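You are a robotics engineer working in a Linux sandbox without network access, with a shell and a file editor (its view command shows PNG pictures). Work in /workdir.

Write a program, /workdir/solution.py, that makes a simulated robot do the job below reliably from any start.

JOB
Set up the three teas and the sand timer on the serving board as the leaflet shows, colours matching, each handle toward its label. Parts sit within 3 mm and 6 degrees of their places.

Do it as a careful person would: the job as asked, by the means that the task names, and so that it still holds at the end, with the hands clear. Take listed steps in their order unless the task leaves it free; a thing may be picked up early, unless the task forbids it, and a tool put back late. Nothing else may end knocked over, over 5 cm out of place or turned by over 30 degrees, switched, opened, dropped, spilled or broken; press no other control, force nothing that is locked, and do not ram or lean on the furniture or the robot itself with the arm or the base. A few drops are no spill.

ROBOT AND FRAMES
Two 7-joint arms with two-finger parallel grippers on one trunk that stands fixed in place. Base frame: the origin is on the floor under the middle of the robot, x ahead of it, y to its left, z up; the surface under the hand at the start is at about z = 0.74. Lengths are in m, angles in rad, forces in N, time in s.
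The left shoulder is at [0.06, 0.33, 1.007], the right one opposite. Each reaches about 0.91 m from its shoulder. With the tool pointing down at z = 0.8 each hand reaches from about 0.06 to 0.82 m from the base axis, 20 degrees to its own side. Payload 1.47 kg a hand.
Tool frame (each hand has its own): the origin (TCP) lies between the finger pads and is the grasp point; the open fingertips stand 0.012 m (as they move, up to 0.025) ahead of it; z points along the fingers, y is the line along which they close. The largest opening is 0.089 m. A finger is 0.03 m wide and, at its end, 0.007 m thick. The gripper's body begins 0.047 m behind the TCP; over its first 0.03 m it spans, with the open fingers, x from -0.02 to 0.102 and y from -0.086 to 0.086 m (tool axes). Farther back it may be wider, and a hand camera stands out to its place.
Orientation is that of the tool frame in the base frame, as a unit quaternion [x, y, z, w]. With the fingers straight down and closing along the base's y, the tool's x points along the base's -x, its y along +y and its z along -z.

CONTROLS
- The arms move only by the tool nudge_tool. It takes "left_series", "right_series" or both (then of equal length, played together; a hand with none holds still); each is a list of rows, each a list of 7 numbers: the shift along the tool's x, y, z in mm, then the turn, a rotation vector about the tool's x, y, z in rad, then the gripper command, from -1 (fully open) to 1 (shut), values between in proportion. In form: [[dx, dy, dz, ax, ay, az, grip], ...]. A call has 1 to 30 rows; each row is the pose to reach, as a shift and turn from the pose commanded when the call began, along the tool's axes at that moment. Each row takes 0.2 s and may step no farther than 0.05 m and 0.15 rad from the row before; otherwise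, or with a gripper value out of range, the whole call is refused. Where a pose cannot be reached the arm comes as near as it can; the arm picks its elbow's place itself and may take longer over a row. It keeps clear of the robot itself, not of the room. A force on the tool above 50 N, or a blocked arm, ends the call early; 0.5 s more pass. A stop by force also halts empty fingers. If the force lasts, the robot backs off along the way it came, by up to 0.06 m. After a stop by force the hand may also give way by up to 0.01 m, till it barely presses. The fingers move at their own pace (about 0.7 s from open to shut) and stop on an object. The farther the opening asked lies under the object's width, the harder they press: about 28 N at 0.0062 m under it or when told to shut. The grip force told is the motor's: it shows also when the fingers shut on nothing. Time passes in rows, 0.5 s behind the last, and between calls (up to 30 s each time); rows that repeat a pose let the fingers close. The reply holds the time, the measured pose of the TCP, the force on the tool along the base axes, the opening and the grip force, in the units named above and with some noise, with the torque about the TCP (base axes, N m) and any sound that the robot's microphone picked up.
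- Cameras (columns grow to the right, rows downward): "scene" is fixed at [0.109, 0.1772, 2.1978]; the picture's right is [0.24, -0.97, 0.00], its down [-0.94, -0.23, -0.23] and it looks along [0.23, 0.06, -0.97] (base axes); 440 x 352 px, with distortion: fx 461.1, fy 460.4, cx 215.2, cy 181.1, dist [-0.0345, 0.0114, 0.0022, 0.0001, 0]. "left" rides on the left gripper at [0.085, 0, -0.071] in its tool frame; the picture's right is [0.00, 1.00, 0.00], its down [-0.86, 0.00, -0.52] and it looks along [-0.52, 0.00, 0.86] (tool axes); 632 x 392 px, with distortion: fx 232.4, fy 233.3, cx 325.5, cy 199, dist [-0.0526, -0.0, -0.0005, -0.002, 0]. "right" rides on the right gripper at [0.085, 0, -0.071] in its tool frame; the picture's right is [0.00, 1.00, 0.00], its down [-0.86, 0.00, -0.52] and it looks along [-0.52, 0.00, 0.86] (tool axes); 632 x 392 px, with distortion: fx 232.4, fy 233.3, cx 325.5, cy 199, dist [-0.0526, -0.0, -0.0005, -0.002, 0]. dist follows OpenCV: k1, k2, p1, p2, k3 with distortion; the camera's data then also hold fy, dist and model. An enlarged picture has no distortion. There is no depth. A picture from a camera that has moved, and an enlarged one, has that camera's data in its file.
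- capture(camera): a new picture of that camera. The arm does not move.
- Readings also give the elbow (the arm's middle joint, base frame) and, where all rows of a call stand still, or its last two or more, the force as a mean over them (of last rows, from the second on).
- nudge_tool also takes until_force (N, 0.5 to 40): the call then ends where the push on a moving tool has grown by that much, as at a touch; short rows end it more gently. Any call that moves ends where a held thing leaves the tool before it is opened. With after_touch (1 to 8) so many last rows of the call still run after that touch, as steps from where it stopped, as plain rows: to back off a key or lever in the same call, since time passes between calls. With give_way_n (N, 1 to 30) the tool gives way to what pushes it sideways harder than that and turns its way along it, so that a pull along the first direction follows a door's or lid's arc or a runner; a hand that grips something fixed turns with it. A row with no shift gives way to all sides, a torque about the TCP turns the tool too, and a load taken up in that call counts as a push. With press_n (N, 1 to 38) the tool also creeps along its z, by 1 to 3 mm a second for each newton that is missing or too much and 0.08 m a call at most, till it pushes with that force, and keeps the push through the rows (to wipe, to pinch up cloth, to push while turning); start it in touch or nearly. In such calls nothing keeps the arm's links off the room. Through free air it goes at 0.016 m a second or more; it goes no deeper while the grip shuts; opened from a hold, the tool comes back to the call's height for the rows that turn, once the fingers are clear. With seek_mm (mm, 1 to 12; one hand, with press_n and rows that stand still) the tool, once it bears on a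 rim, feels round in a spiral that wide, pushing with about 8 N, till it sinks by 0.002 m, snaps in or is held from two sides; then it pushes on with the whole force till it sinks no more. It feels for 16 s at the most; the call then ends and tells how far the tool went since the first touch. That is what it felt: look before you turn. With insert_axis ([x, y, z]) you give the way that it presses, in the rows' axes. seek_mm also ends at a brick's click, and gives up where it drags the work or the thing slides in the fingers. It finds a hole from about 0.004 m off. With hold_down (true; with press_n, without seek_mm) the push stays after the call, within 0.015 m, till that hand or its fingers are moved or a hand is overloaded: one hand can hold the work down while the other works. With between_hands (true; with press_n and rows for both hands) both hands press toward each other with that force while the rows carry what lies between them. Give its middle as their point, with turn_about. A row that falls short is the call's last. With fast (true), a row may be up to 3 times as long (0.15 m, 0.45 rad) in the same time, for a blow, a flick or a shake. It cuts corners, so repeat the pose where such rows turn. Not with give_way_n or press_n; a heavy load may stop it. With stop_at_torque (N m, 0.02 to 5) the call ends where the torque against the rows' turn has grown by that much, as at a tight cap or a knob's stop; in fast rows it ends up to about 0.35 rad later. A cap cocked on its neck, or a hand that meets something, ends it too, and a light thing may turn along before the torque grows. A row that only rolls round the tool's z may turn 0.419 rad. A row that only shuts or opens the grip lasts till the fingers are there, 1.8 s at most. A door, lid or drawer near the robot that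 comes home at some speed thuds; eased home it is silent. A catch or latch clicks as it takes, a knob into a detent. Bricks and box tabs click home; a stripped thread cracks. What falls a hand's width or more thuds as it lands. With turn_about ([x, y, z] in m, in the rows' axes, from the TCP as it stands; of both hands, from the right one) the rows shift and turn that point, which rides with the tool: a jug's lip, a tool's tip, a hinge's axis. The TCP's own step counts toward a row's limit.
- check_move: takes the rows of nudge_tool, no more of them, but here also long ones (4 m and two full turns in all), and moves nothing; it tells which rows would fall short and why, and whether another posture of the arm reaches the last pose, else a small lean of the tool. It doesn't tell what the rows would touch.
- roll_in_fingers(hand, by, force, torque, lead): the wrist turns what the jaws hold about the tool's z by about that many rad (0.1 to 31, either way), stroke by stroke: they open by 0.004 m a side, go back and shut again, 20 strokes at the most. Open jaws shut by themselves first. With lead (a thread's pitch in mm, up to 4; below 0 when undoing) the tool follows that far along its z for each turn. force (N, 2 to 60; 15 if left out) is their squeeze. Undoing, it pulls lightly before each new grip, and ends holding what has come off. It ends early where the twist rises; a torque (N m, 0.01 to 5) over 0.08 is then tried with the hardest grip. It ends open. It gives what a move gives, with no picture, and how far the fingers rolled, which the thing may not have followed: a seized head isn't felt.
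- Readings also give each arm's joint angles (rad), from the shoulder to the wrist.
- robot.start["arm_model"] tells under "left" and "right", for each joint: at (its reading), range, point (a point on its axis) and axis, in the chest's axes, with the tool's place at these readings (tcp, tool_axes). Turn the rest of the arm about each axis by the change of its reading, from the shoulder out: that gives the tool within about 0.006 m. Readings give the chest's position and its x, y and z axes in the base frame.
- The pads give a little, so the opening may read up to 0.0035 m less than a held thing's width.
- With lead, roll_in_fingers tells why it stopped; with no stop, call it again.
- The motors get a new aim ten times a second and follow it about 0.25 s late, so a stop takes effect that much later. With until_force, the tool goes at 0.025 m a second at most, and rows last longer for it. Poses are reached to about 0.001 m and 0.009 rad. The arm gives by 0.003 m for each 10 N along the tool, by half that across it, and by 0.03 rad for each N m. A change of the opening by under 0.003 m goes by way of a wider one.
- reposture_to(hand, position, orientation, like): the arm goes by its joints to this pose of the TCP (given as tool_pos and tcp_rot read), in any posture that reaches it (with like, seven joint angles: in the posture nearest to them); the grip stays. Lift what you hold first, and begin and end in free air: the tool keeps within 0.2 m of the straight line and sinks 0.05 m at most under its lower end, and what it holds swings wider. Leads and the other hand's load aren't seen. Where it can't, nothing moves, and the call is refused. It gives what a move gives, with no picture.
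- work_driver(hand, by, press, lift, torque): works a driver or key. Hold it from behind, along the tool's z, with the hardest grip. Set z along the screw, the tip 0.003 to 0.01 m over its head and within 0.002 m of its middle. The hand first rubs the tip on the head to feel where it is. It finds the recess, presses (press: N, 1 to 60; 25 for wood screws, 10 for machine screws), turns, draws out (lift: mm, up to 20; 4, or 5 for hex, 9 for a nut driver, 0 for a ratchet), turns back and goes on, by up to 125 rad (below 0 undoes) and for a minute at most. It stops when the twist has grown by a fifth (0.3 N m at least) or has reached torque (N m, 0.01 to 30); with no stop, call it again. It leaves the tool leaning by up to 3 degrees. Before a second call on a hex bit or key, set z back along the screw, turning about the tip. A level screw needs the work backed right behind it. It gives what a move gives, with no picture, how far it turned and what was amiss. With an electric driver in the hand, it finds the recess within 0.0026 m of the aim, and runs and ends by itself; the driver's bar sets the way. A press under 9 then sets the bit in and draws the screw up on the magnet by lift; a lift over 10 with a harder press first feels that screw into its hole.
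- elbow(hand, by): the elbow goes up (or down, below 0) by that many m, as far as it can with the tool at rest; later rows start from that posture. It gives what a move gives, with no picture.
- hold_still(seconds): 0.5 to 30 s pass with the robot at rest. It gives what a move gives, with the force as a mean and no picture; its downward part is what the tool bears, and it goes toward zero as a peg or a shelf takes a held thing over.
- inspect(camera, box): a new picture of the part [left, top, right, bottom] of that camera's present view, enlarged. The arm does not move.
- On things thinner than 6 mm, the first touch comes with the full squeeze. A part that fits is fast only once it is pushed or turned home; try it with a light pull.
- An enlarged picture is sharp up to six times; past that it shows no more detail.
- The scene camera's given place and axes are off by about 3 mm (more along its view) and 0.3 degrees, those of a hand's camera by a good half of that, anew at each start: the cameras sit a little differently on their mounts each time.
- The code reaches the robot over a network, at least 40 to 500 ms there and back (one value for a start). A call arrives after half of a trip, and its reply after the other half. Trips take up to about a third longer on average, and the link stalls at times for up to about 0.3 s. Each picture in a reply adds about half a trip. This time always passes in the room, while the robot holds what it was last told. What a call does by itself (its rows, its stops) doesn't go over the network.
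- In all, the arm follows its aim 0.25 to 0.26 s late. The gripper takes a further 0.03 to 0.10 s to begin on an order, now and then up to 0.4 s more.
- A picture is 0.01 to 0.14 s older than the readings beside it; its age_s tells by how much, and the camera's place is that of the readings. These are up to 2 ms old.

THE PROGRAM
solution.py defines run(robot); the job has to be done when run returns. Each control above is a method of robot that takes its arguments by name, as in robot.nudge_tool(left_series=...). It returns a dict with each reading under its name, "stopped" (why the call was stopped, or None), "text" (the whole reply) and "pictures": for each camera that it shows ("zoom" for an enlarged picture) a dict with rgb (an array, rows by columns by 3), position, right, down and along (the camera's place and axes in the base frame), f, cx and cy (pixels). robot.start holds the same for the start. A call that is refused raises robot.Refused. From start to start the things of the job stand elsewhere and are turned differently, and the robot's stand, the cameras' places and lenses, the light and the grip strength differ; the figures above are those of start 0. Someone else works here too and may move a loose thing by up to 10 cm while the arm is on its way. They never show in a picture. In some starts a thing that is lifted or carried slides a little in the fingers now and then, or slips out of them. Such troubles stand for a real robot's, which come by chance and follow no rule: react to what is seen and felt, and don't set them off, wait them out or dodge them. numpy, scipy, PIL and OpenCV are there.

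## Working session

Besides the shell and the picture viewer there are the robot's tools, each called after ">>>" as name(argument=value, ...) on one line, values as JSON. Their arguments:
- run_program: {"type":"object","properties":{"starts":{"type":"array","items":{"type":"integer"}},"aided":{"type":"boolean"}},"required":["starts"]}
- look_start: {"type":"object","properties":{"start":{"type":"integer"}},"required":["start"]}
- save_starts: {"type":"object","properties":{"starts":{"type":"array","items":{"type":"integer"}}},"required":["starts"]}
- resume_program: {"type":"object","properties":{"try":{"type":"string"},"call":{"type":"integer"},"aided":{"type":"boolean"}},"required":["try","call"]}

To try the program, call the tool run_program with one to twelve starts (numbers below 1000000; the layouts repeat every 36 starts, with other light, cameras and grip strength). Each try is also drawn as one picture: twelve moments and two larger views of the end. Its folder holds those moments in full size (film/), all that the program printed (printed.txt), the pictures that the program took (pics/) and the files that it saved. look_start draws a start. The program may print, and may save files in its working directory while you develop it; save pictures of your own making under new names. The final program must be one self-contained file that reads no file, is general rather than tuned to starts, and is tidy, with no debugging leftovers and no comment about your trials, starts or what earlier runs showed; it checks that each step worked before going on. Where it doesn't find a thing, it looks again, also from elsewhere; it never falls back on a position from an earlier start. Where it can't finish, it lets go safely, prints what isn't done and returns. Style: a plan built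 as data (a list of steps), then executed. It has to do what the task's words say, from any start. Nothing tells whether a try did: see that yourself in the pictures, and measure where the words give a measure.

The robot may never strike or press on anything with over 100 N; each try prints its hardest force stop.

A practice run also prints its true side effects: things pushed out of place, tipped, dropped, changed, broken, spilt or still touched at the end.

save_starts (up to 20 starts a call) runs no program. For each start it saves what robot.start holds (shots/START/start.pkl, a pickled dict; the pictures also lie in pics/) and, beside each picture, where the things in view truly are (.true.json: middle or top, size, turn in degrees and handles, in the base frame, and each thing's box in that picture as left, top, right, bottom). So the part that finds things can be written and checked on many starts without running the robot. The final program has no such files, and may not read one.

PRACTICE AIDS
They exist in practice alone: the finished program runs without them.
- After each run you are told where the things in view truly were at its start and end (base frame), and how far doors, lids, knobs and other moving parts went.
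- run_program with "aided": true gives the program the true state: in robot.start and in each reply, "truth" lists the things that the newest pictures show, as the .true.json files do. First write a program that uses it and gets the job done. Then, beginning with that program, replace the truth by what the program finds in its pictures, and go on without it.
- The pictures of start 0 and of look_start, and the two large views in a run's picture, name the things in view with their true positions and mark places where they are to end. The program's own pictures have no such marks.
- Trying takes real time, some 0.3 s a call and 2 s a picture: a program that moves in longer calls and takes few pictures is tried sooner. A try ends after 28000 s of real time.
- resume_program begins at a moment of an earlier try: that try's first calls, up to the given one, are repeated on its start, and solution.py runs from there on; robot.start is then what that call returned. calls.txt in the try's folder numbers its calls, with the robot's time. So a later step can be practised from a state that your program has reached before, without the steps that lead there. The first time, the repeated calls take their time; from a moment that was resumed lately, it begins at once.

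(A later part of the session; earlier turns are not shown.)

```bash
cd /workdir; cat src/10_geometry.py
```

```text
"""Sets up three teas and a sand timer on the serving board, in the leaflet's order.

The hand cameras find every thing by fitting its outline to the edges in their pictures. Each step
of the plan takes one part, measures how it hangs in the fingers, sets it on its seat by touch and
looks whether it sits right. Lengths are in metres, except in the tables marked as millimetres.
"""
import contextlib
import functools
import itertools
from collections import Counter
from dataclasses import dataclass, replace

import cv2
import numpy as np
from scipy.interpolate import CubicSpline
from scipy.ndimage import maximum_filter
from scipy.optimize import least_squares, linear_sum_assignment
from scipy.spatial.transform import Rotation

MM = 1e-3
DEG = np.pi / 180
EX, EY, EZ = np.eye(3)
AZIMUTHS = np.arange(0, 360, 10) * DEG
TABLE_Z = 0.74


# ---------------------------------------------------------------- frames

def frame(position=(0, 0, 0), turn=(0, 0, 0)):
    """A 4 x 4 pose from a position and a rotation vector."""
    pose = np.eye(4)
    pose[:3, :3] = Rotation.from_rotvec(turn).as_matrix()
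    pose[:3, 3] = position
    return pose


def upright(position, yaw=0.0):
    return frame(position, EZ * yaw)


def apply(pose, points):
    return np.asarray(points) @ pose[:3, :3].T + pose[:3, 3]


def inverse(pose):
    return np.linalg.inv(pose)


def shifted(pose, shift):
    return frame(shift) @ pose


def displaced(pose, twist, pivot):
    """The pose shifted by twist[:3] and turned by twist[3:] about a pivot."""
    return frame(pivot + twist[:3], twist[3:]) @ shifted(pose, -pivot)


def turn_of(pose):
    return Rotation.from_matrix(pose[:3, :3]).as_rotvec()


def yaw_of(pose):
    return np.arctan2(pose[1, 0] - pose[0, 1], pose[0, 0] + pose[1, 1])


def lean_of(pose):
    return np.arccos(np.clip(pose[2, 2], -1, 1))


def wrap(angle):
    return (angle + np.pi) % (2 * np.pi) - np.pi


def norm(vectors):
    return np.linalg.norm(vectors, axis=-1)


def unit(vectors):
    return vectors / np.maximum(norm(vectors), 1e-12)[..., None]


def slide(direction, extent):
    """A freedom of a fit: a shift of up to that extent along a direction."""
    return np.r_[direction, 0, 0, 0] * extent


def swivel(axis, extent):
    """A freedom of a fit: a turn of up to that angle about an axis."""
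    return np.r_[0, 0, 0, axis] * extent


def on_plane(extent):
    return [slide(EX, extent), slide(EY, extent)]


# ---------------------------------------------------------------- shapes

def circle(radius, height, count=48, centre=(0, 0)):
    """Points on a level circle and their tangents, as rows of six numbers."""
    angle = np.arange(count) * 2 * np.pi / count
    cos, sin, zero = np.cos(angle), np.sin(angle), np.zeros(count)
    return np.c_[centre[0] + radius * cos, centre[1] + radius * sin, height + zero, -sin, cos, zero]


def polyline(corners, spacing):
    """Points along straight pieces and their tangents, as rows of six numbers."""
    rows = []
    for start, end in itertools.pairwise(np.asarray(corners, float)):
        count = max(1, round(norm(end - start) / spacing))
        share = (np.arange(count)[:, None] + 0.5) / count
        rows.append(np.c_[start + share * (end - start), np.tile(unit(end - start), (count, 1))])
    return np.vstack(rows)


class RoundShape:
    """A turned part with its foot at the origin; all arguments are (radius, height) in mm.

    hull is its profile, rims are the circles that show as edges, bands those that show only from
    near, flanks the cones whose silhouette shows, and handle is the middle line of a tube on the side of -y.
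    """
    TUBE = 2.9 * MM

    def __init__(self, hull, rims, bands=(), flanks=(), handle=()):
        self.hull = np.array(hull) * MM
        self.radius, self.height = self.hull.max(axis=0)
        self.rims = np.vstack([circle(r * MM, z * MM, 48 if r > 10 else 20) for r, z in rims])
        self.bands = [circle(r * MM, z * MM) for r, z in bands]
        self.flanks = np.array(flanks) * MM
        profile = polyline([(0, 0, 0), *[(r, 0, z) for r, z in self.hull], (0, 0, self.height)], 1.4 * MM)
        self.skin = np.vstack([circle(r, z, int(r / (0.22 * MM)) + 1)[:, :3] for r, _, z in profile[:, :3]])
        if handle:
            curve = CubicSpline(np.linspace(0, 1, len(handle)), [(0, -r * MM, z * MM) for r, z in handle])
            self.handle = polyline(curve(np.linspace(0, 1, 61)), 1)
            tube = [self.handle[:, :3] + np.array(side) * self.TUBE for side in itertools.product((-1, 0, 1), repeat=3)]
            self.skin = np.vstack([self.skin, *tube])

    def edges(self, eye):
        rows = [self.rims, *self.bands] if norm(eye) < 0.26 else [self.rims]
        for (r0, z0), (r1, z1) in self.flanks:
            cos = (r0 + (r1 - r0) / (z1 - z0) * (eye[2] - z0)) / max(norm(eye[:2]), 1e-6)
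            if abs(cos) < 0.95:
                for angle in np.arctan2(eye[1], eye[0]) + np.array([-1, 1]) * np.arccos(cos):
                    out = np.array([np.cos(angle), np.sin(angle), 0])
                    rows.append(polyline([out * r0 + EZ * z0, out * r1 + EZ * z1], 4 * MM))
        return np.vstack(rows)

    def handle_edges(self, eye):
        middle, tangents = self.handle[:, :3], self.handle[:, 3:]
        across = unit(np.cross(tangents, eye - middle))
        rows = np.vstack([np.c_[middle + side * self.TUBE * across, tangents] for side in (-1, 1)])
        apart = norm(np.cross(unit(rows[:, :3] - eye)[:, None], middle - eye)).min(axis=1)
        return rows[apart > 0.93 * self.TUBE]

    def hides(self, points, eye):
        """Which points (in the part's frame) the part covers from that eye."""
        ray = unit(eye - points)
        nearest = ((EZ * self.height / 2 - points) * ray).sum(axis=1)
        along = np.maximum(nearest - 0.06, 0)[:, None] + np.arange(1, 120, 1.5) * MM
        probe = points[:, None] + ray[:, None] * along[..., None]
        wall = np.interp(probe[..., 2], self.hull[:, 1], self.hull[:, 0], left=0)
        return ((norm(probe[..., :2]) < wall - 0.5 * MM) & (probe[..., 2] < self.height - 1.5 * MM)).any(axis=1)


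class FlatShape:
    """A thing whose edges are the same from every side; skin holds points all over its upper face."""
    height = 0.0

    def __init__(self, skin, *rows):
        self.skin, self.rows = skin, np.vstack(rows)

    def edges(self, eye):
        return self.rows

    def hides(self, points, eye):
        return np.zeros(len(points), bool)


def grid(low, high, spacing):
    """Points that fill a box, no farther apart than the spacing."""
    counts = np.ceil(np.subtract(high, low) / spacing).astype(int) + 1
    steps = [np.linspace(*limits) for limits in zip(low, high, counts)]
    return np.stack(np.meshgrid(*steps, indexing="ij"), axis=-1).reshape(-1, len(steps))


def rectangle(half_x, half_y, height):
    return [(i * half_x, j * half_y, height) for i, j in ((-1, -1), (1, -1), (1, 1), (-1, 1), (-1, -1))]


BOARD_HALF = np.array([180, 70]) * MM
BOARD_FLOOR, BOARD_TOP = 12 * MM, 20 * MM
TEA_RINGS = np.array([(-125, 16), (-30, 16), (65, 16)]) * MM
TIMER_RING = np.array([143, 16]) * MM
LABEL_Y = -52 * MM
LEAFLET_HALF, LEAFLET_DEPTH, LEAFLET_HEIGHT = 210 * MM, 151 * MM, 267 * MM


def on_leaflet(x, up):
    """A point on the leaflet's face, which leans back from the origin; up runs from 0 to 1."""
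    return x, up * LEAFLET_DEPTH, np.interp(up, [0, 1], [3 * MM, LEAFLET_HEIGHT])


TIMER_PROFILE = dict(hull=[(16, 0), (16, 6), (11, 6.1), (11, 69.9), (16, 70), (16, 76)],
                     rims=[(15.9, 75.55), (15.9, 70.25), (15.9, 6.1), (15.9, 1)])
LYING_LEAN = {"glass": 87.6 * DEG, "strainer": 78.5 * DEG, "timer": 90 * DEG}
LYING_TIMER = RoundShape(**TIMER_PROFILE, flanks=[((r, 8), (r, 68)) for r in (10.6, 11, 13, 13.4)])
SHAPES = {
    "holder": RoundShape(
        hull=[(30, 0), (30, 3), (23, 9), (23, 12), (29, 16), (29, 62), (29.8, 64)],
        rims=[(29.8, 62.4), (28.6, 62.4), (30, 1)], flanks=[((29, 18), (29, 60))],
        bands=[(28.85, 56.2), (29.05, 55), (28.9, 23.85), (29.1, 22.6), (28.85, 16.45)],
        handle=[(29.8, 53.2), (41.4, 59.3), (47.5, 59.6), (55.7, 53.8), (56.4, 43.3), (54.3, 34.9), (42.7, 25.7),
                (29.7, 25.5)]),
    "glass": RoundShape(
        hull=[(24, 0), (25, 2), (29, 98)],
        rims=[(29.1, 98.3), (26.6, 98.3), (25.1, 2.4)], flanks=[((25.3, 8), (28.6, 90))]),
    "strainer": RoundShape(
        hull=[(20.5, 0), (25, 46), (30, 46.5), (30, 48.5), (26, 48.6), (26, 59)],
        rims=[(25.95, 58.4), (22.15, 58.4), (29.75, 47.5), (20.45, 1.6)], flanks=[((20.8, 3), (25, 44))]),
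    "lid": RoundShape(
        hull=[(21, 0), (21, 6.9), (27, 7), (27, 10.4), (7, 13), (7, 27)],
        rims=[(26.75, 10.4), (26.75, 7.6), (6.9, 26.8)], flanks=[((7, 15), (7, 25))]),
    "timer": RoundShape(**TIMER_PROFILE),
    "board": FlatShape(
        grid((*-BOARD_HALF, BOARD_TOP), (*BOARD_HALF, BOARD_TOP), 1.4 * MM),
        polyline(rectangle(*BOARD_HALF, BOARD_TOP), 8 * MM),
        *[circle(r * MM, z * MM, centre=ring) for ring in TEA_RINGS for r, z in ((34.6, 18.1), (31, 16.6))],
        *[circle(r * MM, z * MM, 32, TIMER_RING) for r, z in ((20.4, 20.2), (16.8, 18.7))]),
    "leaflet": FlatShape(
        np.column_stack(on_leaflet(*grid((-LEAFLET_HALF, 0), (LEAFLET_HALF, 1.3), (1.4 * MM, 0.009)).T)),
        *[polyline([on_leaflet(-LEAFLET_HALF, up), on_leaflet(LEAFLET_HALF, up)], 16 * MM) for up in (0, 0.46, 0.9, 1)],
        *[polyline([on_leaflet(x * MM, 0), on_leaflet(x * MM, 0.9)], 12 * MM) for x in (-210, -100, 0, 100, 210)]),
}


@dataclass(eq=False)
class Thing:
    """A thing at a pose; askew marks a part that fell onto something, and may rest at any height and tilt."""
    kind: str
    pose: np.ndarray
    colour: str | None = None
    askew: bool = False

    @property
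    def shape(self):
        return LYING_TIMER if self.kind == "timer" and self.lies else SHAPES[self.kind]

    @property
    def foot(self):
        return self.pose[:3, 3]

    @property
    def top(self):
        return apply(self.pose, EZ * self.shape.height)

    @property
    def middle(self):
        return (self.foot + self.top) / 2

    @property
    def lies(self):
        return self.kind in LYING_LEAN and lean_of(self.pose) > 45 * DEG

    def points(self, every=1):
        """Points all over the thing, or only every so many of them."""
        return apply(self.pose, self.shape.skin[::every])

    def leeway(self, extent):
        """The freedoms of a fit: a shift over the table, and a turn or a tilt for the things that can show one."""
        if self.askew:
            tilts = [swivel(axis, extent / 0.04) for axis in self.pose.T[:2, :3]]
            return on_plane(extent) + [slide(EZ, extent)] + tilts
        if self.lies:
            return on_plane(extent) + [swivel(EZ, extent / 0.05)]
        return on_plane(extent) + ([swivel(EZ, extent / 0.23)] if self.kind == "board" else [])

    def at(self, pose):
        return replace(self, pose=pose)

    def hides(self, points, eye):
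        local = inverse(self.pose)
        return self.shape.hides(apply(local, points), apply(local, eye))

    def __str__(self):
        return f"{self.colour} {self.kind}" if self.colour else self.kind


def lying(kind, point, heading):
    """The pose of a part that lies on its side over a point, with its top toward the heading."""
    part = Thing(kind, upright((0, 0, 0), heading) @ frame(turn=EY * LYING_LEAN[kind]))
    return shifted(part.pose, point - np.r_[part.middle[:2], part.points()[:, 2].min()])


def resting(part, height):
    """The pose in which a part comes to rest on a level surface at that height."""
    if part.lies:
        return lying(part.kind, np.r_[part.middle[:2], height], np.arctan2(part.pose[1, 2], part.pose[0, 2]))
    return upright((*part.foot[:2], height), yaw_of(part.pose))


# ---------------------------------------------------------------- the hand

MAX_OPENING = 0.089
CAMERA_AT = np.array([0.085, 0.0, -0.071])
CAMERA_ON_HAND = frame(CAMERA_AT, -31.14 * DEG * EY) @ frame(turn=90 * DEG * EZ)


def fingertip(opening):
    """How far the fingertips stand ahead of the TCP."""
    return np.interp(opening, [0, 0.015, 0.04, 0.06, 0.075, 0.089], [25, 24.6, 23.3, 20.5, 17, 12]) * MM


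def hand_boxes(opening):
    """The hand as boxes (low corner, high corner) in the tool frame; the finger plates come first."""
    half, tip = opening / 2 / MM, fingertip(opening) / MM
    elbow = min(half + 51, 86)
    finger = [((-16, half, tip - 41), (16, half + 9, tip)),
              ((-9, half + 9, tip - 41), (9, half + 15, tip - 8)),
              ((-16, half + 2, tip - 56), (16, half + 21, tip - 41)),
              ((-16, half - 8, tip - 72), (16, half + 14, tip - 56)),
              ((-8, half + 14, tip - 68), (8, half + 38, tip - 53)),
              ((-8, 45, tip - 100), (8, elbow, tip - 67))]
    boxes = [box for low, high in finger
             for box in ((low, high), ((low[0], -high[1], low[2]), (high[0], -low[1], high[2])))]
    boxes += [((-21, -53, -55), (23, 53, -47)), ((-21, -53, -150), (35, 53, -55)), ((-50, -18, -115), (-21, 18, -72)),
              ((35, -8, -125), (75, 8, -85)), ((68, -16, -104), (112, 16, -60))]
    return np.array(boxes) * MM
```

```bash
cd /workdir; cat src/20_vision.py
```

```text
# ---------------------------------------------------------------- pictures

def contrast_field(rgb):
    """The structure tensor (xx, xy, yy) of a colour picture, relative to its local brightness."""
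    red, green, blue = cv2.split(cv2.GaussianBlur(rgb, (0, 0), 0.7))
    grey = (red + green + blue) / 3
    layers = cv2.merge([grey, 1.2 * (red - green), (red + green) / 2 - blue])
    light = 8 * (cv2.GaussianBlur(grey, (0, 0), 6) + 25)[..., None]
    dx, dy = cv2.Sobel(layers, -1, 1, 0) / light, cv2.Sobel(layers, -1, 0, 1) / light
    return cv2.merge([(dx * dx).sum(axis=2), (dx * dy).sum(axis=2), (dy * dy).sum(axis=2)])


def direction_field(tensor, noise):
    """Edge directions as doubled angles, with a length from 0 (no edge) to 1 (a clear edge)."""
    xx, xy, yy = cv2.split(tensor)
    return cv2.merge([xx - yy, 2 * xy]) / (xx + yy + np.float32(noise ** 2))[..., None]


def sample(image, pixels, method=cv2.INTER_LINEAR):
    """The picture's values at pixels of shape (rows, columns, 2)."""
    return cv2.remap(image, pixels.astype(np.float32), None, method)


def given_pose(picture):
    axes = np.column_stack([picture[name] for name in ("right", "down", "along")])
    return frame(picture["position"], Rotation.from_matrix(axes).as_rotvec())


class Camera:
    """The errors of a hand camera's given poses: bias is fixed in the base frame, mount rides with the hand."""

    def __init__(self):
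        self.on_hand, self.bias, self.mount = CAMERA_ON_HAND, np.eye(4), np.eye(4)
        self.rows, self.gaps = [np.eye(3, 6, 3)], [np.zeros((3, 2))]

    def compare(self, given, hand):
        """Learns the bias, and the given pose on the hand, from the tool's pose at the time of a picture."""
        expected = hand @ CAMERA_ON_HAND
        self.rows.append(np.c_[np.eye(3), hand[:3, :3]])
        self.gaps.append(np.c_[(given - expected)[:3, 3], turn_of(given @ inverse(expected))])
        bias, offset = np.split(np.linalg.lstsq(np.vstack(self.rows), np.vstack(self.gaps), rcond=None)[0], 2)
        self.bias, self.on_hand = frame(*bias.T), displaced(CAMERA_ON_HAND, offset.T.ravel(), CAMERA_AT)

    def unbiased(self, given):
        pose = np.eye(4)
        pose[:3, :3], pose[:3, 3] = self.bias[:3, :3].T @ given[:3, :3], (given - self.bias)[:3, 3]
        return pose


class View:
    """A hand camera's picture, taken with the fingers at some opening."""

    def __init__(self, picture, camera, opening):
        self.given, self.camera, self.opening = given_pose(picture), camera, opening
        self.focus = np.array([picture["f"], picture.get("fy", picture["f"])])
        self.centre = np.array([picture["cx"], picture["cy"]])
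        self.distortion = picture.get("dist", (0, 0, 0, 0, 0))
        self.rgb = picture["rgb"].astype(np.float32)
        self.size = np.array(self.rgb.shape[1::-1])
        self.tensor = contrast_field(self.rgb)
        self.strength = np.sqrt(self.tensor[..., 0] + self.tensor[..., 2])
        self.noise = max(3 * float(np.percentile(self.strength, 35)), 0.012)
        self.kept, self.blurred = np.ones_like(self.strength), {}

    def directions(self, blur):
        blur = round(blur, 1)
        if blur not in self.blurred:
            self.blurred[blur] = cv2.GaussianBlur(direction_field(self.tensor, self.noise), (0, 0), blur)
        return self.blurred[blur]

    @property
    def pose(self):
        return self.camera.unbiased(self.given) @ self.camera.mount

    @property
    def hand(self):
        return self.camera.unbiased(self.given) @ inverse(self.camera.on_hand)

    @property
    def eye(self):
        return self.pose[:3, 3]

    def project(self, points):
        local = apply(inverse(self.pose), points)
        x, y = np.moveaxis(np.clip(local[..., :2] / np.maximum(local[..., 2:], 1e-3), -2, 2), -1, 0)
        k1, k2, p1, p2, k3 = self.distortion
        if k1:
            r2 = np.minimum(x * x + y * y, 4)
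            radial = 1 + r2 * (k1 + r2 * (k2 + r2 * k3))
            x, y = (x * radial + 2 * p1 * x * y + p2 * (r2 + 2 * x * x),
                    y * radial + 2 * p2 * x * y + p1 * (r2 + 2 * y * y))
        return np.stack([x, y], axis=-1) * self.focus + self.centre

    def frames(self, pixels, margin=3):
        return ((pixels > margin) & (pixels < self.size - 1 - margin)).all(axis=-1)

    def behind_hand(self, points):
        """Which points the fingers or the palm cover."""
        local = inverse(self.hand)
        eye, boxes = apply(local, self.eye), hand_boxes(self.opening)[:-2]
        ray = (apply(local, points) - eye)[:, None] + 1e-9
        low, high = (boxes[:, 0] - MM - eye) / ray, (boxes[:, 1] + MM - eye) / ray
        enter, leave = np.minimum(low, high).max(axis=2), np.maximum(low, high).min(axis=2)
        return ((enter < leave) & (enter < 1) & (leave > 0)).any(axis=1)

    def shows(self, points, things=()):
        """Which points lie in the picture, covered neither by the hand nor by one of the things."""
        seen = self.frames(self.project(points))
        seen[seen] = ~self.behind_hand(points[seen])
        rays = unit(points - self.eye)
        for thing in things:
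            near = seen & (norm(np.cross(rays, thing.middle - self.eye)) < 0.06)
            if near.any():
                seen[near] = ~thing.hides(points[near], self.eye)
        return seen

    def colours(self, points, things=()):
        points = points[self.shows(points, things)]
        return sample(self.rgb, self.project(points)[None])[0] if len(points) else np.zeros((0, 3))

    def wipe(self, things, earlier=None):
        """Wipes out the edges of some things, and those that an earlier picture from the same place had too."""
        old = np.zeros_like(self.strength)
        if earlier:
            corners = [view.project(circle(0.2, TABLE_Z, 4, self.eye)[:, :3]) for view in (earlier, self)]
            clear = earlier.strength * earlier.kept * (earlier.strength > earlier.noise)
            old = cv2.warpPerspective(clear, cv2.getPerspectiveTransform(*np.float32(corners)), self.size)
        for thing in things:
            columns, rows = self.project(thing.points()).clip(0, self.size - 1).astype(int).T
            old[rows, columns] = np.inf
        self.kept[maximum_filter(old, 5) > 0.7 * self.strength] = 0
        self.tensor, self.blurred = self.tensor * self.kept[..., None], {}

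    def rectified(self, corner, cell, shape, height):
        """The edge directions laid on a level plane (rows along x, columns along y), and where they are valid."""
        rows, columns = np.indices(shape, dtype=np.float32)
        points = np.dstack([corner[0] + cell * rows, corner[1] + cell * columns, np.full(shape, height)])
        pixels = self.project(points).astype(np.float32)
        valid = self.frames(pixels)
        coarse = self.behind_hand(points[::4, ::4].reshape(-1, 3)).reshape(points[::4, ::4].shape[:2])
        valid &= ~np.kron(maximum_filter(coarse, 3), np.ones((4, 4), bool))[:shape[0], :shape[1]]
        rgb = cv2.remap(self.rgb, pixels, None, cv2.INTER_LINEAR, borderMode=cv2.BORDER_REPLICATE)
        return direction_field(contrast_field(rgb), self.noise) * (valid * sample(self.kept, pixels))[..., None], valid


class Outline:
    """The edges that a thing should show in a view, or only some of them, and how they move when the thing does."""

    def __init__(self, view, thing, others=(), edges=None):
        eye = apply(inverse(thing.pose), view.eye)
        rows = (edges or thing.shape.edges)(eye)
        rows = rows[~thing.shape.hides(rows[:, :3], eye)]
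        points, tangents = apply(thing.pose, rows[:, :3]), rows[:, 3:] @ thing.pose[:3, :3].T
        seen = view.shows(points, others)
        self.view, self.points, self.share = view, points[seen], seen.mean() if len(seen) else 0.0
        self.pixels = view.project(self.points)
        along = unit(view.project(self.points + 1e-4 * tangents[seen]) - self.pixels)
        self.normals = along[:, ::-1] * (-1, 1)
        self.doubled = np.c_[self.normals[:, 0] ** 2 - self.normals[:, 1] ** 2, 2 * self.normals.prod(axis=1)]

    def __len__(self):
        return len(self.points)

    def flow(self, twists, pivot):
        """Pixel shifts, of shape (twists, points, 2), that the twists give."""
        speed = twists[:, None, :3] + np.cross(twists[:, None, 3:], self.points - pivot)
        return (self.view.project(self.points + 0.01 * speed) - self.pixels) / 0.01

    def slopes(self, twists, pivot):
        """Pixel shifts along the normals, of shape (points, twists), that the twists give."""
        return (self.flow(twists, pivot) * self.normals).sum(axis=2).T

    def support(self, shifts=0.0, blur=0.6):
        """How clearly each point, moved by the shifts, lies on an edge of its own direction."""
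        pixels = (self.pixels + shifts).reshape(-1, len(self), 2)
        return (sample(self.view.directions(blur), pixels) * self.doubled).sum(axis=2)

    def offsets(self, reach):
        """The distance in pixels along each normal to the nearest clear edge, NaN where there is none."""
        steps = np.arange(-reach, reach + 0.05, 0.1)
        pixels = self.pixels[:, None] + self.normals[:, None] * steps[:, None]
        xx, xy, yy = np.moveaxis(sample(self.view.tensor, pixels, cv2.INTER_CUBIC), -1, 0)
        nx, ny = self.normals.T[..., None]
        across = xx * nx * nx + 2 * xy * nx * ny + yy * ny * ny
        peak = (across == maximum_filter(across, (1, 7))) & (across > 0.75 * (xx + yy))
        peak &= across > (0.7 * self.view.noise) ** 2
        peak[:, [0, -1]] = False
        best = np.argmax(peak * np.abs(across) ** 0.25 * np.exp(-(steps / reach) ** 2), axis=1)
        return np.where(peak.any(axis=1), steps[best], np.nan)


def outlines(views, thing, others=(), edges=None):
    found = [Outline(view, thing, others, edges) for view in views]
    return [outline for outline in found if len(outline) >= 10]


def match(views, thing, others=(), edges=None):
    """How well the pictures show the thing at its pose, from 0 to 1."""
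    found = outlines(views, thing, others, edges)
    return sum(o.support().sum() for o in found) / (sum(map(len, found)) + 15)


def solve_robustly(rows, offsets, taken):
    """The step that brings model edges onto seen edges, with little weight on strays.

    A spring pulls each freedom back against what was taken of it; it decides where the edges tell little.
    """
    rows, offsets = rows[np.isfinite(offsets)], offsets[np.isfinite(offsets)]
    step, spring = np.zeros(len(taken)), 15 * np.eye(len(taken))
    for scale in (2.0, 1.0, 0.6, 0.5, 0.5):
        weighted = rows.T / (1 + ((offsets - rows @ step) / scale) ** 2)
        step = np.linalg.solve(weighted @ rows + spring, weighted @ offsets - spring @ taken)
    return step


def search(views, thing, freedoms, others=()):
    """The thing moved, within its freedoms, to about where the pictures support it best."""
    twists, scale = np.array(freedoms), 1.0
    trials = np.random.default_rng(0).uniform(-1, 1, (min(25 * 3 ** len(twists), 1500), len(twists)))
    trials[0] = 0
    while found := outlines(views, thing, others):
        flows = [outline.flow(twists * scale, thing.top) for outline in found]
        spreads = [np.sqrt((flow ** 2).sum(axis=2).mean(axis=1).max()) for flow in flows]
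        score = sum(outline.support(np.tensordot(trials, flow, 1), max(0.6, spread / 9)).sum(axis=1)
                    for outline, flow, spread in zip(found, flows, spreads))
        best = trials[np.argmax(score * (1 - 0.03 * norm(trials) ** 2))]
        thing = thing.at(displaced(thing.pose, best @ twists * scale, thing.top))
        if max(spreads) < 2.5:
            break
        scale *= 0.3 if len(twists) < 3 else 0.5
    return thing


def refine(views, thing, freedoms, others=(), edges=None, reaches=(2.5, 1.5, 1.2)):
    """The thing moved, within its freedoms, exactly onto the edges nearby."""
    twists, taken = np.array(freedoms), np.zeros(len(freedoms))
    for reach in reaches:
        found = outlines(views, thing, others, edges)
        if not found:
            break
        rows = np.vstack([o.slopes(twists, thing.top) for o in found])
        offsets = np.concatenate([o.offsets(reach) for o in found])
        step = solve_robustly(rows, offsets, taken)
        taken += step
        thing = thing.at(displaced(thing.pose, step @ twists, thing.top))
    return thing


def fit(views, thing, freedoms, others=()):
    """The thing fitted to the pictures, and how well they show it there."""
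    thing = refine(views, search(views, thing, freedoms, others), freedoms, others)
    return thing, match(views, thing, others)


def refit(view, thing, others):
    """A known thing fitted to a new picture; it leaves the edges next to it only for clearly better ones."""
    near, far = (fit([view], thing, thing.leeway(extent), others) for extent in (MM, 4 * MM))
    return far if far[1] > near[1] + 0.07 or norm(far[0].foot - near[0].foot) < MM else near


def fit_handle(views, thing, others=(), span=np.pi):
    """The holder turned about its axis, by up to span, to where its handle shows, and how well."""
    def turned(angle):
        return thing.at(thing.pose @ upright((0, 0, 0), angle))

    handle = thing.shape.handle_edges
    angles = np.linspace(-span, span, 2 * min(round(span / (0.5 * DEG)), 90) + 1)
    best = turned(max(angles, key=lambda angle: match(views, turned(angle), others, handle)))
    best = refine(views, best, [swivel(thing.pose[:3, 2], 3 * DEG)], others, handle)
    return best, match(views, best, others, handle)


def fit_load(view, load):
    """A held part fitted to a picture; it may have slid along the pads, or turned between them."""
    closing = view.hand[:3, 1]

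    def freedoms(along, sinking, pitching):
        return [slide(unit(np.cross(closing, EZ)), along), slide(closing, MM), slide(EZ, sinking),
                swivel(closing, pitching)]

    def fitted(guess, searched):
        found = refine([view], search([view], guess, searched), slight, reaches=(4, 3, 2, 1.5, 1.2))
        return found, match([view], found)

    def credit(found, score):
        return score - 0.05 - 0.01 * lean_of(found.pose @ inverse(load.pose)) / DEG

    slight = freedoms(2 * MM, MM, DEG)
    kept = fitted(load, slight[:2])
    if kept[1] > 0.72:
        return kept
    guesses = [load.at(shifted(load.pose, -EZ * sunk * MM)) for sunk in range(-4, 33, 4)]
    slid = max((fitted(guess, freedoms(5 * MM, 3 * MM, 7 * DEG)) for guess in guesses), key=lambda pair: credit(*pair))
    return slid if credit(*slid) > kept[1] else kept
```

```bash
cd /workdir; cat src/30_finding.py
```

```text
# ---------------------------------------------------------------- finding things

TABLE_AREA = np.array([(0.18, -0.66), (1.12, 0.92)])
COLOURS = ("black", "green", "pink")
LANDMARKS = {"holder": [(29.1, 64)], "glass": [(29, 98), (26.6, 98)], "strainer": [(25.8, 59), (22, 59)],
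             "lid": [(27, 10), (7, 26)], "timer": [(16, 76)]}
COLOURED_RIM = {"strainer": (24, 59), "lid": (19, 11.5)}
TIMER_SAND = grid((-4, -4, 10), (4, 4, 20), 2) * MM
LEAST_MATCH = 0.4


class Chart:
    """The edges of several views laid on level planes over an area, to search for circles and lines."""
    CELL = 2 * MM

    def __init__(self, views, area):
        self.views, self.corner = views, area[0]
        self.shape = tuple(((area[1] - area[0]) / self.CELL).astype(int))
        self.planes = {}

    def plane(self, height):
        if height not in self.planes:
            laid = [view.rectified(self.corner, self.CELL, self.shape, TABLE_Z + height) for view in self.views]
            total, count = np.sum([field for field, _ in laid], axis=0), np.sum([valid for _, valid in laid], axis=0)
            self.planes[height] = total / (count + 0.2).astype(np.float32)[..., None]
        return self.planes[height]

    def votes(self, rows):
        """For each cell, how well the edges (all at one height) show when they are centred on it."""
        half = int(np.abs(rows[:, :2]).max() / self.CELL) + 3
        kernel = np.zeros((2 * half + 1, 2 * half + 1, 2), np.float32)
        cells = np.round(rows[:, :2] / self.CELL).astype(int) + half
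        tx, ty = rows[:, 3], rows[:, 4]
        np.add.at(kernel, tuple(cells.T), np.c_[tx * tx - ty * ty, -2 * tx * ty] / len(rows))
        field = self.plane(rows[0, 2])
        return sum(cv2.filter2D(field[..., i], -1, kernel[..., i], borderType=cv2.BORDER_CONSTANT) for i in (0, 1))

    def circle_votes(self, circles):
        return np.mean([self.votes(circle(r * MM, z * MM, 200)) for r, z in circles], axis=0)

    def peaks(self, votes, count, apart=15 * MM):
        """The table points with the most votes, each with its votes."""
        cells = np.argwhere((votes == maximum_filter(votes, int(2 * apart / self.CELL))) & (votes > 0.1))
        cells = cells[np.argsort(-votes[tuple(cells.T)])[:count]]
        return [(np.r_[self.corner + cell * self.CELL, TABLE_Z], votes[tuple(cell)]) for cell in cells]

    def value(self, votes, points):
        return sample(votes, ((points[..., :2] - self.corner) / self.CELL)[..., ::-1])


def best_views(views, thing, count=3):
    """The views that show most of the thing, from nearest."""
    def worth(view):
        return view.shows(apply(thing.pose, thing.shape.edges(EZ)[::4, :3])).mean() / norm(view.eye - thing.top)

    return sorted(views, key=worth)[-count:]


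def find_board(chart):
    """The board, from its row of rings."""
    big, small = chart.circle_votes([(31, 18), (35, 18)]), chart.circle_votes([(16.8, 18), (20.8, 18)])
    rings = np.c_[np.vstack([TEA_RINGS, TIMER_RING]), np.zeros(4)]
    guesses = []
    for point, _ in chart.peaks(big, 5):
        for ring in rings[:3]:
            poses = [upright(point, yaw) @ frame(-ring) for yaw in np.arange(0, 360, 0.5) * DEG]
            places = np.array([apply(pose, rings) for pose in poses])
            votes = chart.value(big, places[:, :3]).sum(axis=1) + chart.value(small, places[:, 3:])[:, 0]
            guesses.append((votes.max(), Thing("board", poses[np.argmax(votes)])))
    guesses = [board for _, board in sorted(guesses, key=lambda guess: -guess[0])[:4]]
    return best_fit(chart.views, guesses, on_plane(5 * MM) + [swivel(EZ, 2 * DEG)])


def find_leaflet(chart):
    """The leaflet, from the line on which it stands and from the printed frames above that line."""
    lines = []
    for yaw in np.arange(-120, -60, 1.0) * DEG:
        along = upright((0, 0, 0), yaw)[:3, 0] * LEAFLET_HALF
        votes = chart.votes(polyline([-along, along], MM))
        lines += [(score, upright(point, yaw)) for point, score in chart.peaks(votes, 30, apart=5 * MM)]
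    distinct = []
    for _, pose in sorted(lines, key=lambda pair: -pair[0]):
        if len(distinct) < 80 and all(norm(apply(other, pose[:3, 3]) / (0.05, 0.006, 1)) > 1 for other in distinct):
            distinct.append(inverse(pose))
    guesses = []
    for pose in map(inverse, distinct):
        shifts = np.arange(-50, 51, 1.5) * MM
        found = outlines(chart.views, Thing("leaflet", pose))
        support = sum(o.support(shifts[:, None, None] * o.flow(slide(pose[:3, 0], 1)[None], EZ), 1.5).sum(axis=1)
                      for o in found)
        guess = Thing("leaflet", pose @ frame(EX * shifts[np.argmax(support)]))
        guesses.append((np.max(support) / (sum(map(len, found)) + 100), guess))
    guesses = [leaflet for _, leaflet in sorted(guesses, key=lambda pair: -pair[0])[:4]]
    return best_fit(chart.views, guesses, on_plane(10 * MM) + [swivel(EZ, 2 * DEG)])


def best_fit(views, guesses, freedoms):
    fits = [fit(best_views(views, guess, 4), guess, freedoms) for guess in guesses]
    thing, score = max(fits, key=lambda pair: pair[1], default=(None, 0))
    return thing if score > LEAST_MATCH else None


def table_colour(views):
    return np.median(np.vstack([view.rgb[::6, ::6].reshape(-1, 3) for view in views]), axis=0)


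def colour_name(rgb, table):
    """Which tea colour some pixels have, under the light that the table's colour tells."""
    if len(rgb) < 5:
        return None
    red, green, _ = np.median(rgb, axis=0) / table
    if red > 1.35 * green and red > 0.35:
        return "pink"
    if green > 1.35 * red and green > 0.15:
        return "green"
    return "black" if green < 0.65 else None


def part_colour(views, part):
    radius, height = COLOURED_RIM[part.kind]
    points = apply(part.pose, circle(radius * MM, height * MM)[:, :3])
    return colour_name(np.vstack([view.colours(points) for view in views]), table_colour(views))


def label_colours(views, board):
    """The colour of the label in front of each tea ring: the greenest, the reddest and the one between."""
    patch = np.array([(side * x, y, 0) for side in (-1, 1) for x in range(24, 30) for y in range(-5, 6)]) * MM
    redness = []
    for x, _ in TEA_RINGS:
        points = apply(board.pose, patch + (x, LABEL_Y, BOARD_FLOOR))
        red, green, _ = np.median(np.vstack([view.colours(points) for view in views]), axis=0)
        redness.append(red / green)
    return [("green", "black", "pink")[rank] for rank in np.argsort(np.argsort(redness))]


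def oriented(views, part):
    """A holder turned to where its handle shows, a lying timer so that the end with the sand is its foot."""
    if part.kind == "timer" and part.lies:
        ends = [part, part.at(part.pose @ frame(EZ * part.shape.height, EX * np.pi))]
        bulbs, sand = np.array([apply(end.pose, TIMER_SAND) for end in ends]), np.zeros(2)
        for view in views:
            if view.shows(bulbs[:, 0]).all():
                sand += sample(view.rgb, view.project(bulbs)).mean(axis=1) @ (0, 1, -1)
        return ends[np.argmax(sand)]
    return fit_handle(views, part)[0] if part.kind == "holder" else part


def find_parts(chart, wanted, known):
    """Standing parts for as many of the wanted (kind, colour) pairs as show clear of the known things."""
    wanted, candidates = list(wanted), []
    for kind in dict.fromkeys(kind for kind, _ in wanted):
        for point, _ in chart.peaks(chart.circle_votes(LANDMARKS[kind]), 14):
            guess = Thing(kind, upright(point))
            if not any(overlap(guess, thing) for thing in known):
                views = best_views(chart.views, guess)
                part, score = fit(views, guess, on_plane(4 * MM), known)
                part.colour = part_colour(views, part) if kind in COLOURED_RIM else None
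                candidates.append((score, part))
    found = []
    for score, part in sorted(candidates, key=lambda pair: -pair[0]):
        if score > LEAST_MATCH and (part.kind, part.colour) in wanted \
                and not any(overlap(part, other) for other in found):
            wanted.remove((part.kind, part.colour))
            found.append(oriented(best_views(chart.views, part, 2), part))
    return found


def fallen_votes(chart, kind):
    """The poses, over the origin, in which a fallen part may rest, each with the chart's votes for it."""
    yield frame(EZ * BOARD_FLOOR), chart.circle_votes(np.add(LANDMARKS[kind], (0, BOARD_FLOOR / MM)))
    for floor, heading in itertools.product((0, BOARD_FLOOR), AZIMUTHS if kind in LYING_LEAN else []):
        pose = lying(kind, EZ * floor, heading)
        shape, eye = Thing(kind, pose).shape, apply(inverse(pose), EZ)
        rows = shape.edges(eye)
        rows = rows[~shape.hides(rows[:, :3], eye)]
        points, tangents = apply(pose, rows[:, :3]), rows[:, 3:] @ pose[:3, :3].T
        points[:, 2] = floor + shape.radius
        yield pose, chart.votes(np.c_[points, tangents])


def fit_fallen(views, guess, known):
    """A fallen part fitted to the pictures from a rough guess, and how well they show it there."""
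    return fit(views, search(views, guess, guess.leeway(10 * MM), known), guess.leeway(4 * MM), known)


def find_fallen(chart, kind, colour, known):
    """A part that lies on its side or stands on the board, from views in which all other edges are wiped out."""
    terrain, guesses = Terrain(known), []
    for pose, votes in fallen_votes(chart, kind):
        for point, count in chart.peaks(votes, 3):
            guess = Thing(kind, shifted(pose, point), colour)
            points = guess.points(20)
            guess.askew = terrain.heights[terrain.cells(points)].any()
            if guess.askew or points[:, 2].min() < TABLE_Z + MM:
                guesses.append((count, guess))
    fits = []
    for _, guess in sorted(guesses, key=lambda pair: -pair[0])[:16]:
        views = best_views(chart.views, guess)
        part, score = fit_fallen(views, guess, known)
        debug('      cand', part.middle, 'lean %.0f score %.2f' % (lean_of(part.pose) / DEG, score), part.askew, level=2)  #DBG
        if score > 0.3 and (colour is None or part_colour(views, part) == colour):
            fits.append((score, oriented(views, part)))
    return max(fits, key=lambda pair: pair[0], default=(0, None))[1]


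def find_on_seat(views, place, known):
    """A part that fell into or onto the part below its place; None unless each of its landmarks shows there."""
    views = best_views(views, place)
    part, _ = fit_fallen(views, replace(place, askew=True), known)
    if any(match(views, part, known, lambda _: circle(r * MM, z * MM)) < 0.56 for r, z in LANDMARKS[part.kind]):
        return None
    return part if part.top[2] > place.top[2] + 3 * MM else place.at(upright((*part.top[:2], place.foot[2])))


def sighting(view, part, things):
    """Where, in the camera's frame, a picture shows the middle of a part's top; None unless it shows clearly."""
    others = [thing for thing in things if thing is not part]
    if Outline(view, part, others).share > 0.75:
        seen, score = fit([view], part, on_plane(6 * MM) + [slide(unit(part.top - view.eye), 6 * MM)], others)
        if score > 0.55:
            return apply(inverse(view.pose), seen.top)
    return None


def calibrate(cameras, views, parts, things):
    """Corrects the cameras' mounts and the parts' places so that all sightings of the parts agree."""
    spreads = np.r_[([2 * MM] * 3 + [0.2 * DEG] * 3) * len(cameras), [5 * MM] * 2 * len(parts)]
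    starts = [part.pose for part in parts]
    sightings = [(view, part, point) for view in views for part in parts
                 if (point := sighting(view, part, things)) is not None]

    def sighting_misfit(view, part, point):
        gap, distance = apply(inverse(view.pose), part.top) - point, norm(point)
        across = np.cross(gap, unit(point)) / (0.1 * MM + 0.3 * distance / view.focus[0])
        return np.r_[across, gap @ unit(point) / (0.5 * MM * (distance / 0.15) ** 3)]

    def misfit(errors):
        mount_errors, shifts = np.split(errors * spreads, [6 * len(cameras)])
        for camera, error in zip(cameras, mount_errors.reshape(-1, 6)):
            camera.mount = frame(error[:3], error[3:])
        for part, start, shift in zip(parts, starts, shifts.reshape(-1, 2)):
            part.pose = shifted(start, (*shift, 0))
        return np.concatenate([errors / 2] + list(itertools.starmap(sighting_misfit, sightings)))

    misfit(least_squares(misfit, np.zeros(len(spreads)), loss="soft_l1").x)


def overlap(part, thing):
    """Whether a part standing on the table would be inside another thing."""
    x, y, _ = apply(inverse(thing.pose), part.foot)
    if thing.kind == "board":
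        return abs(x) < BOARD_HALF[0] and abs(y) < BOARD_HALF[1]
    if thing.kind == "leaflet":
        return abs(x) < LEAFLET_HALF and 0 < y < 2 * LEAFLET_DEPTH
    return norm((part.foot - thing.foot)[:2]) < 0.8 * (part.shape.radius + thing.shape.radius)
```

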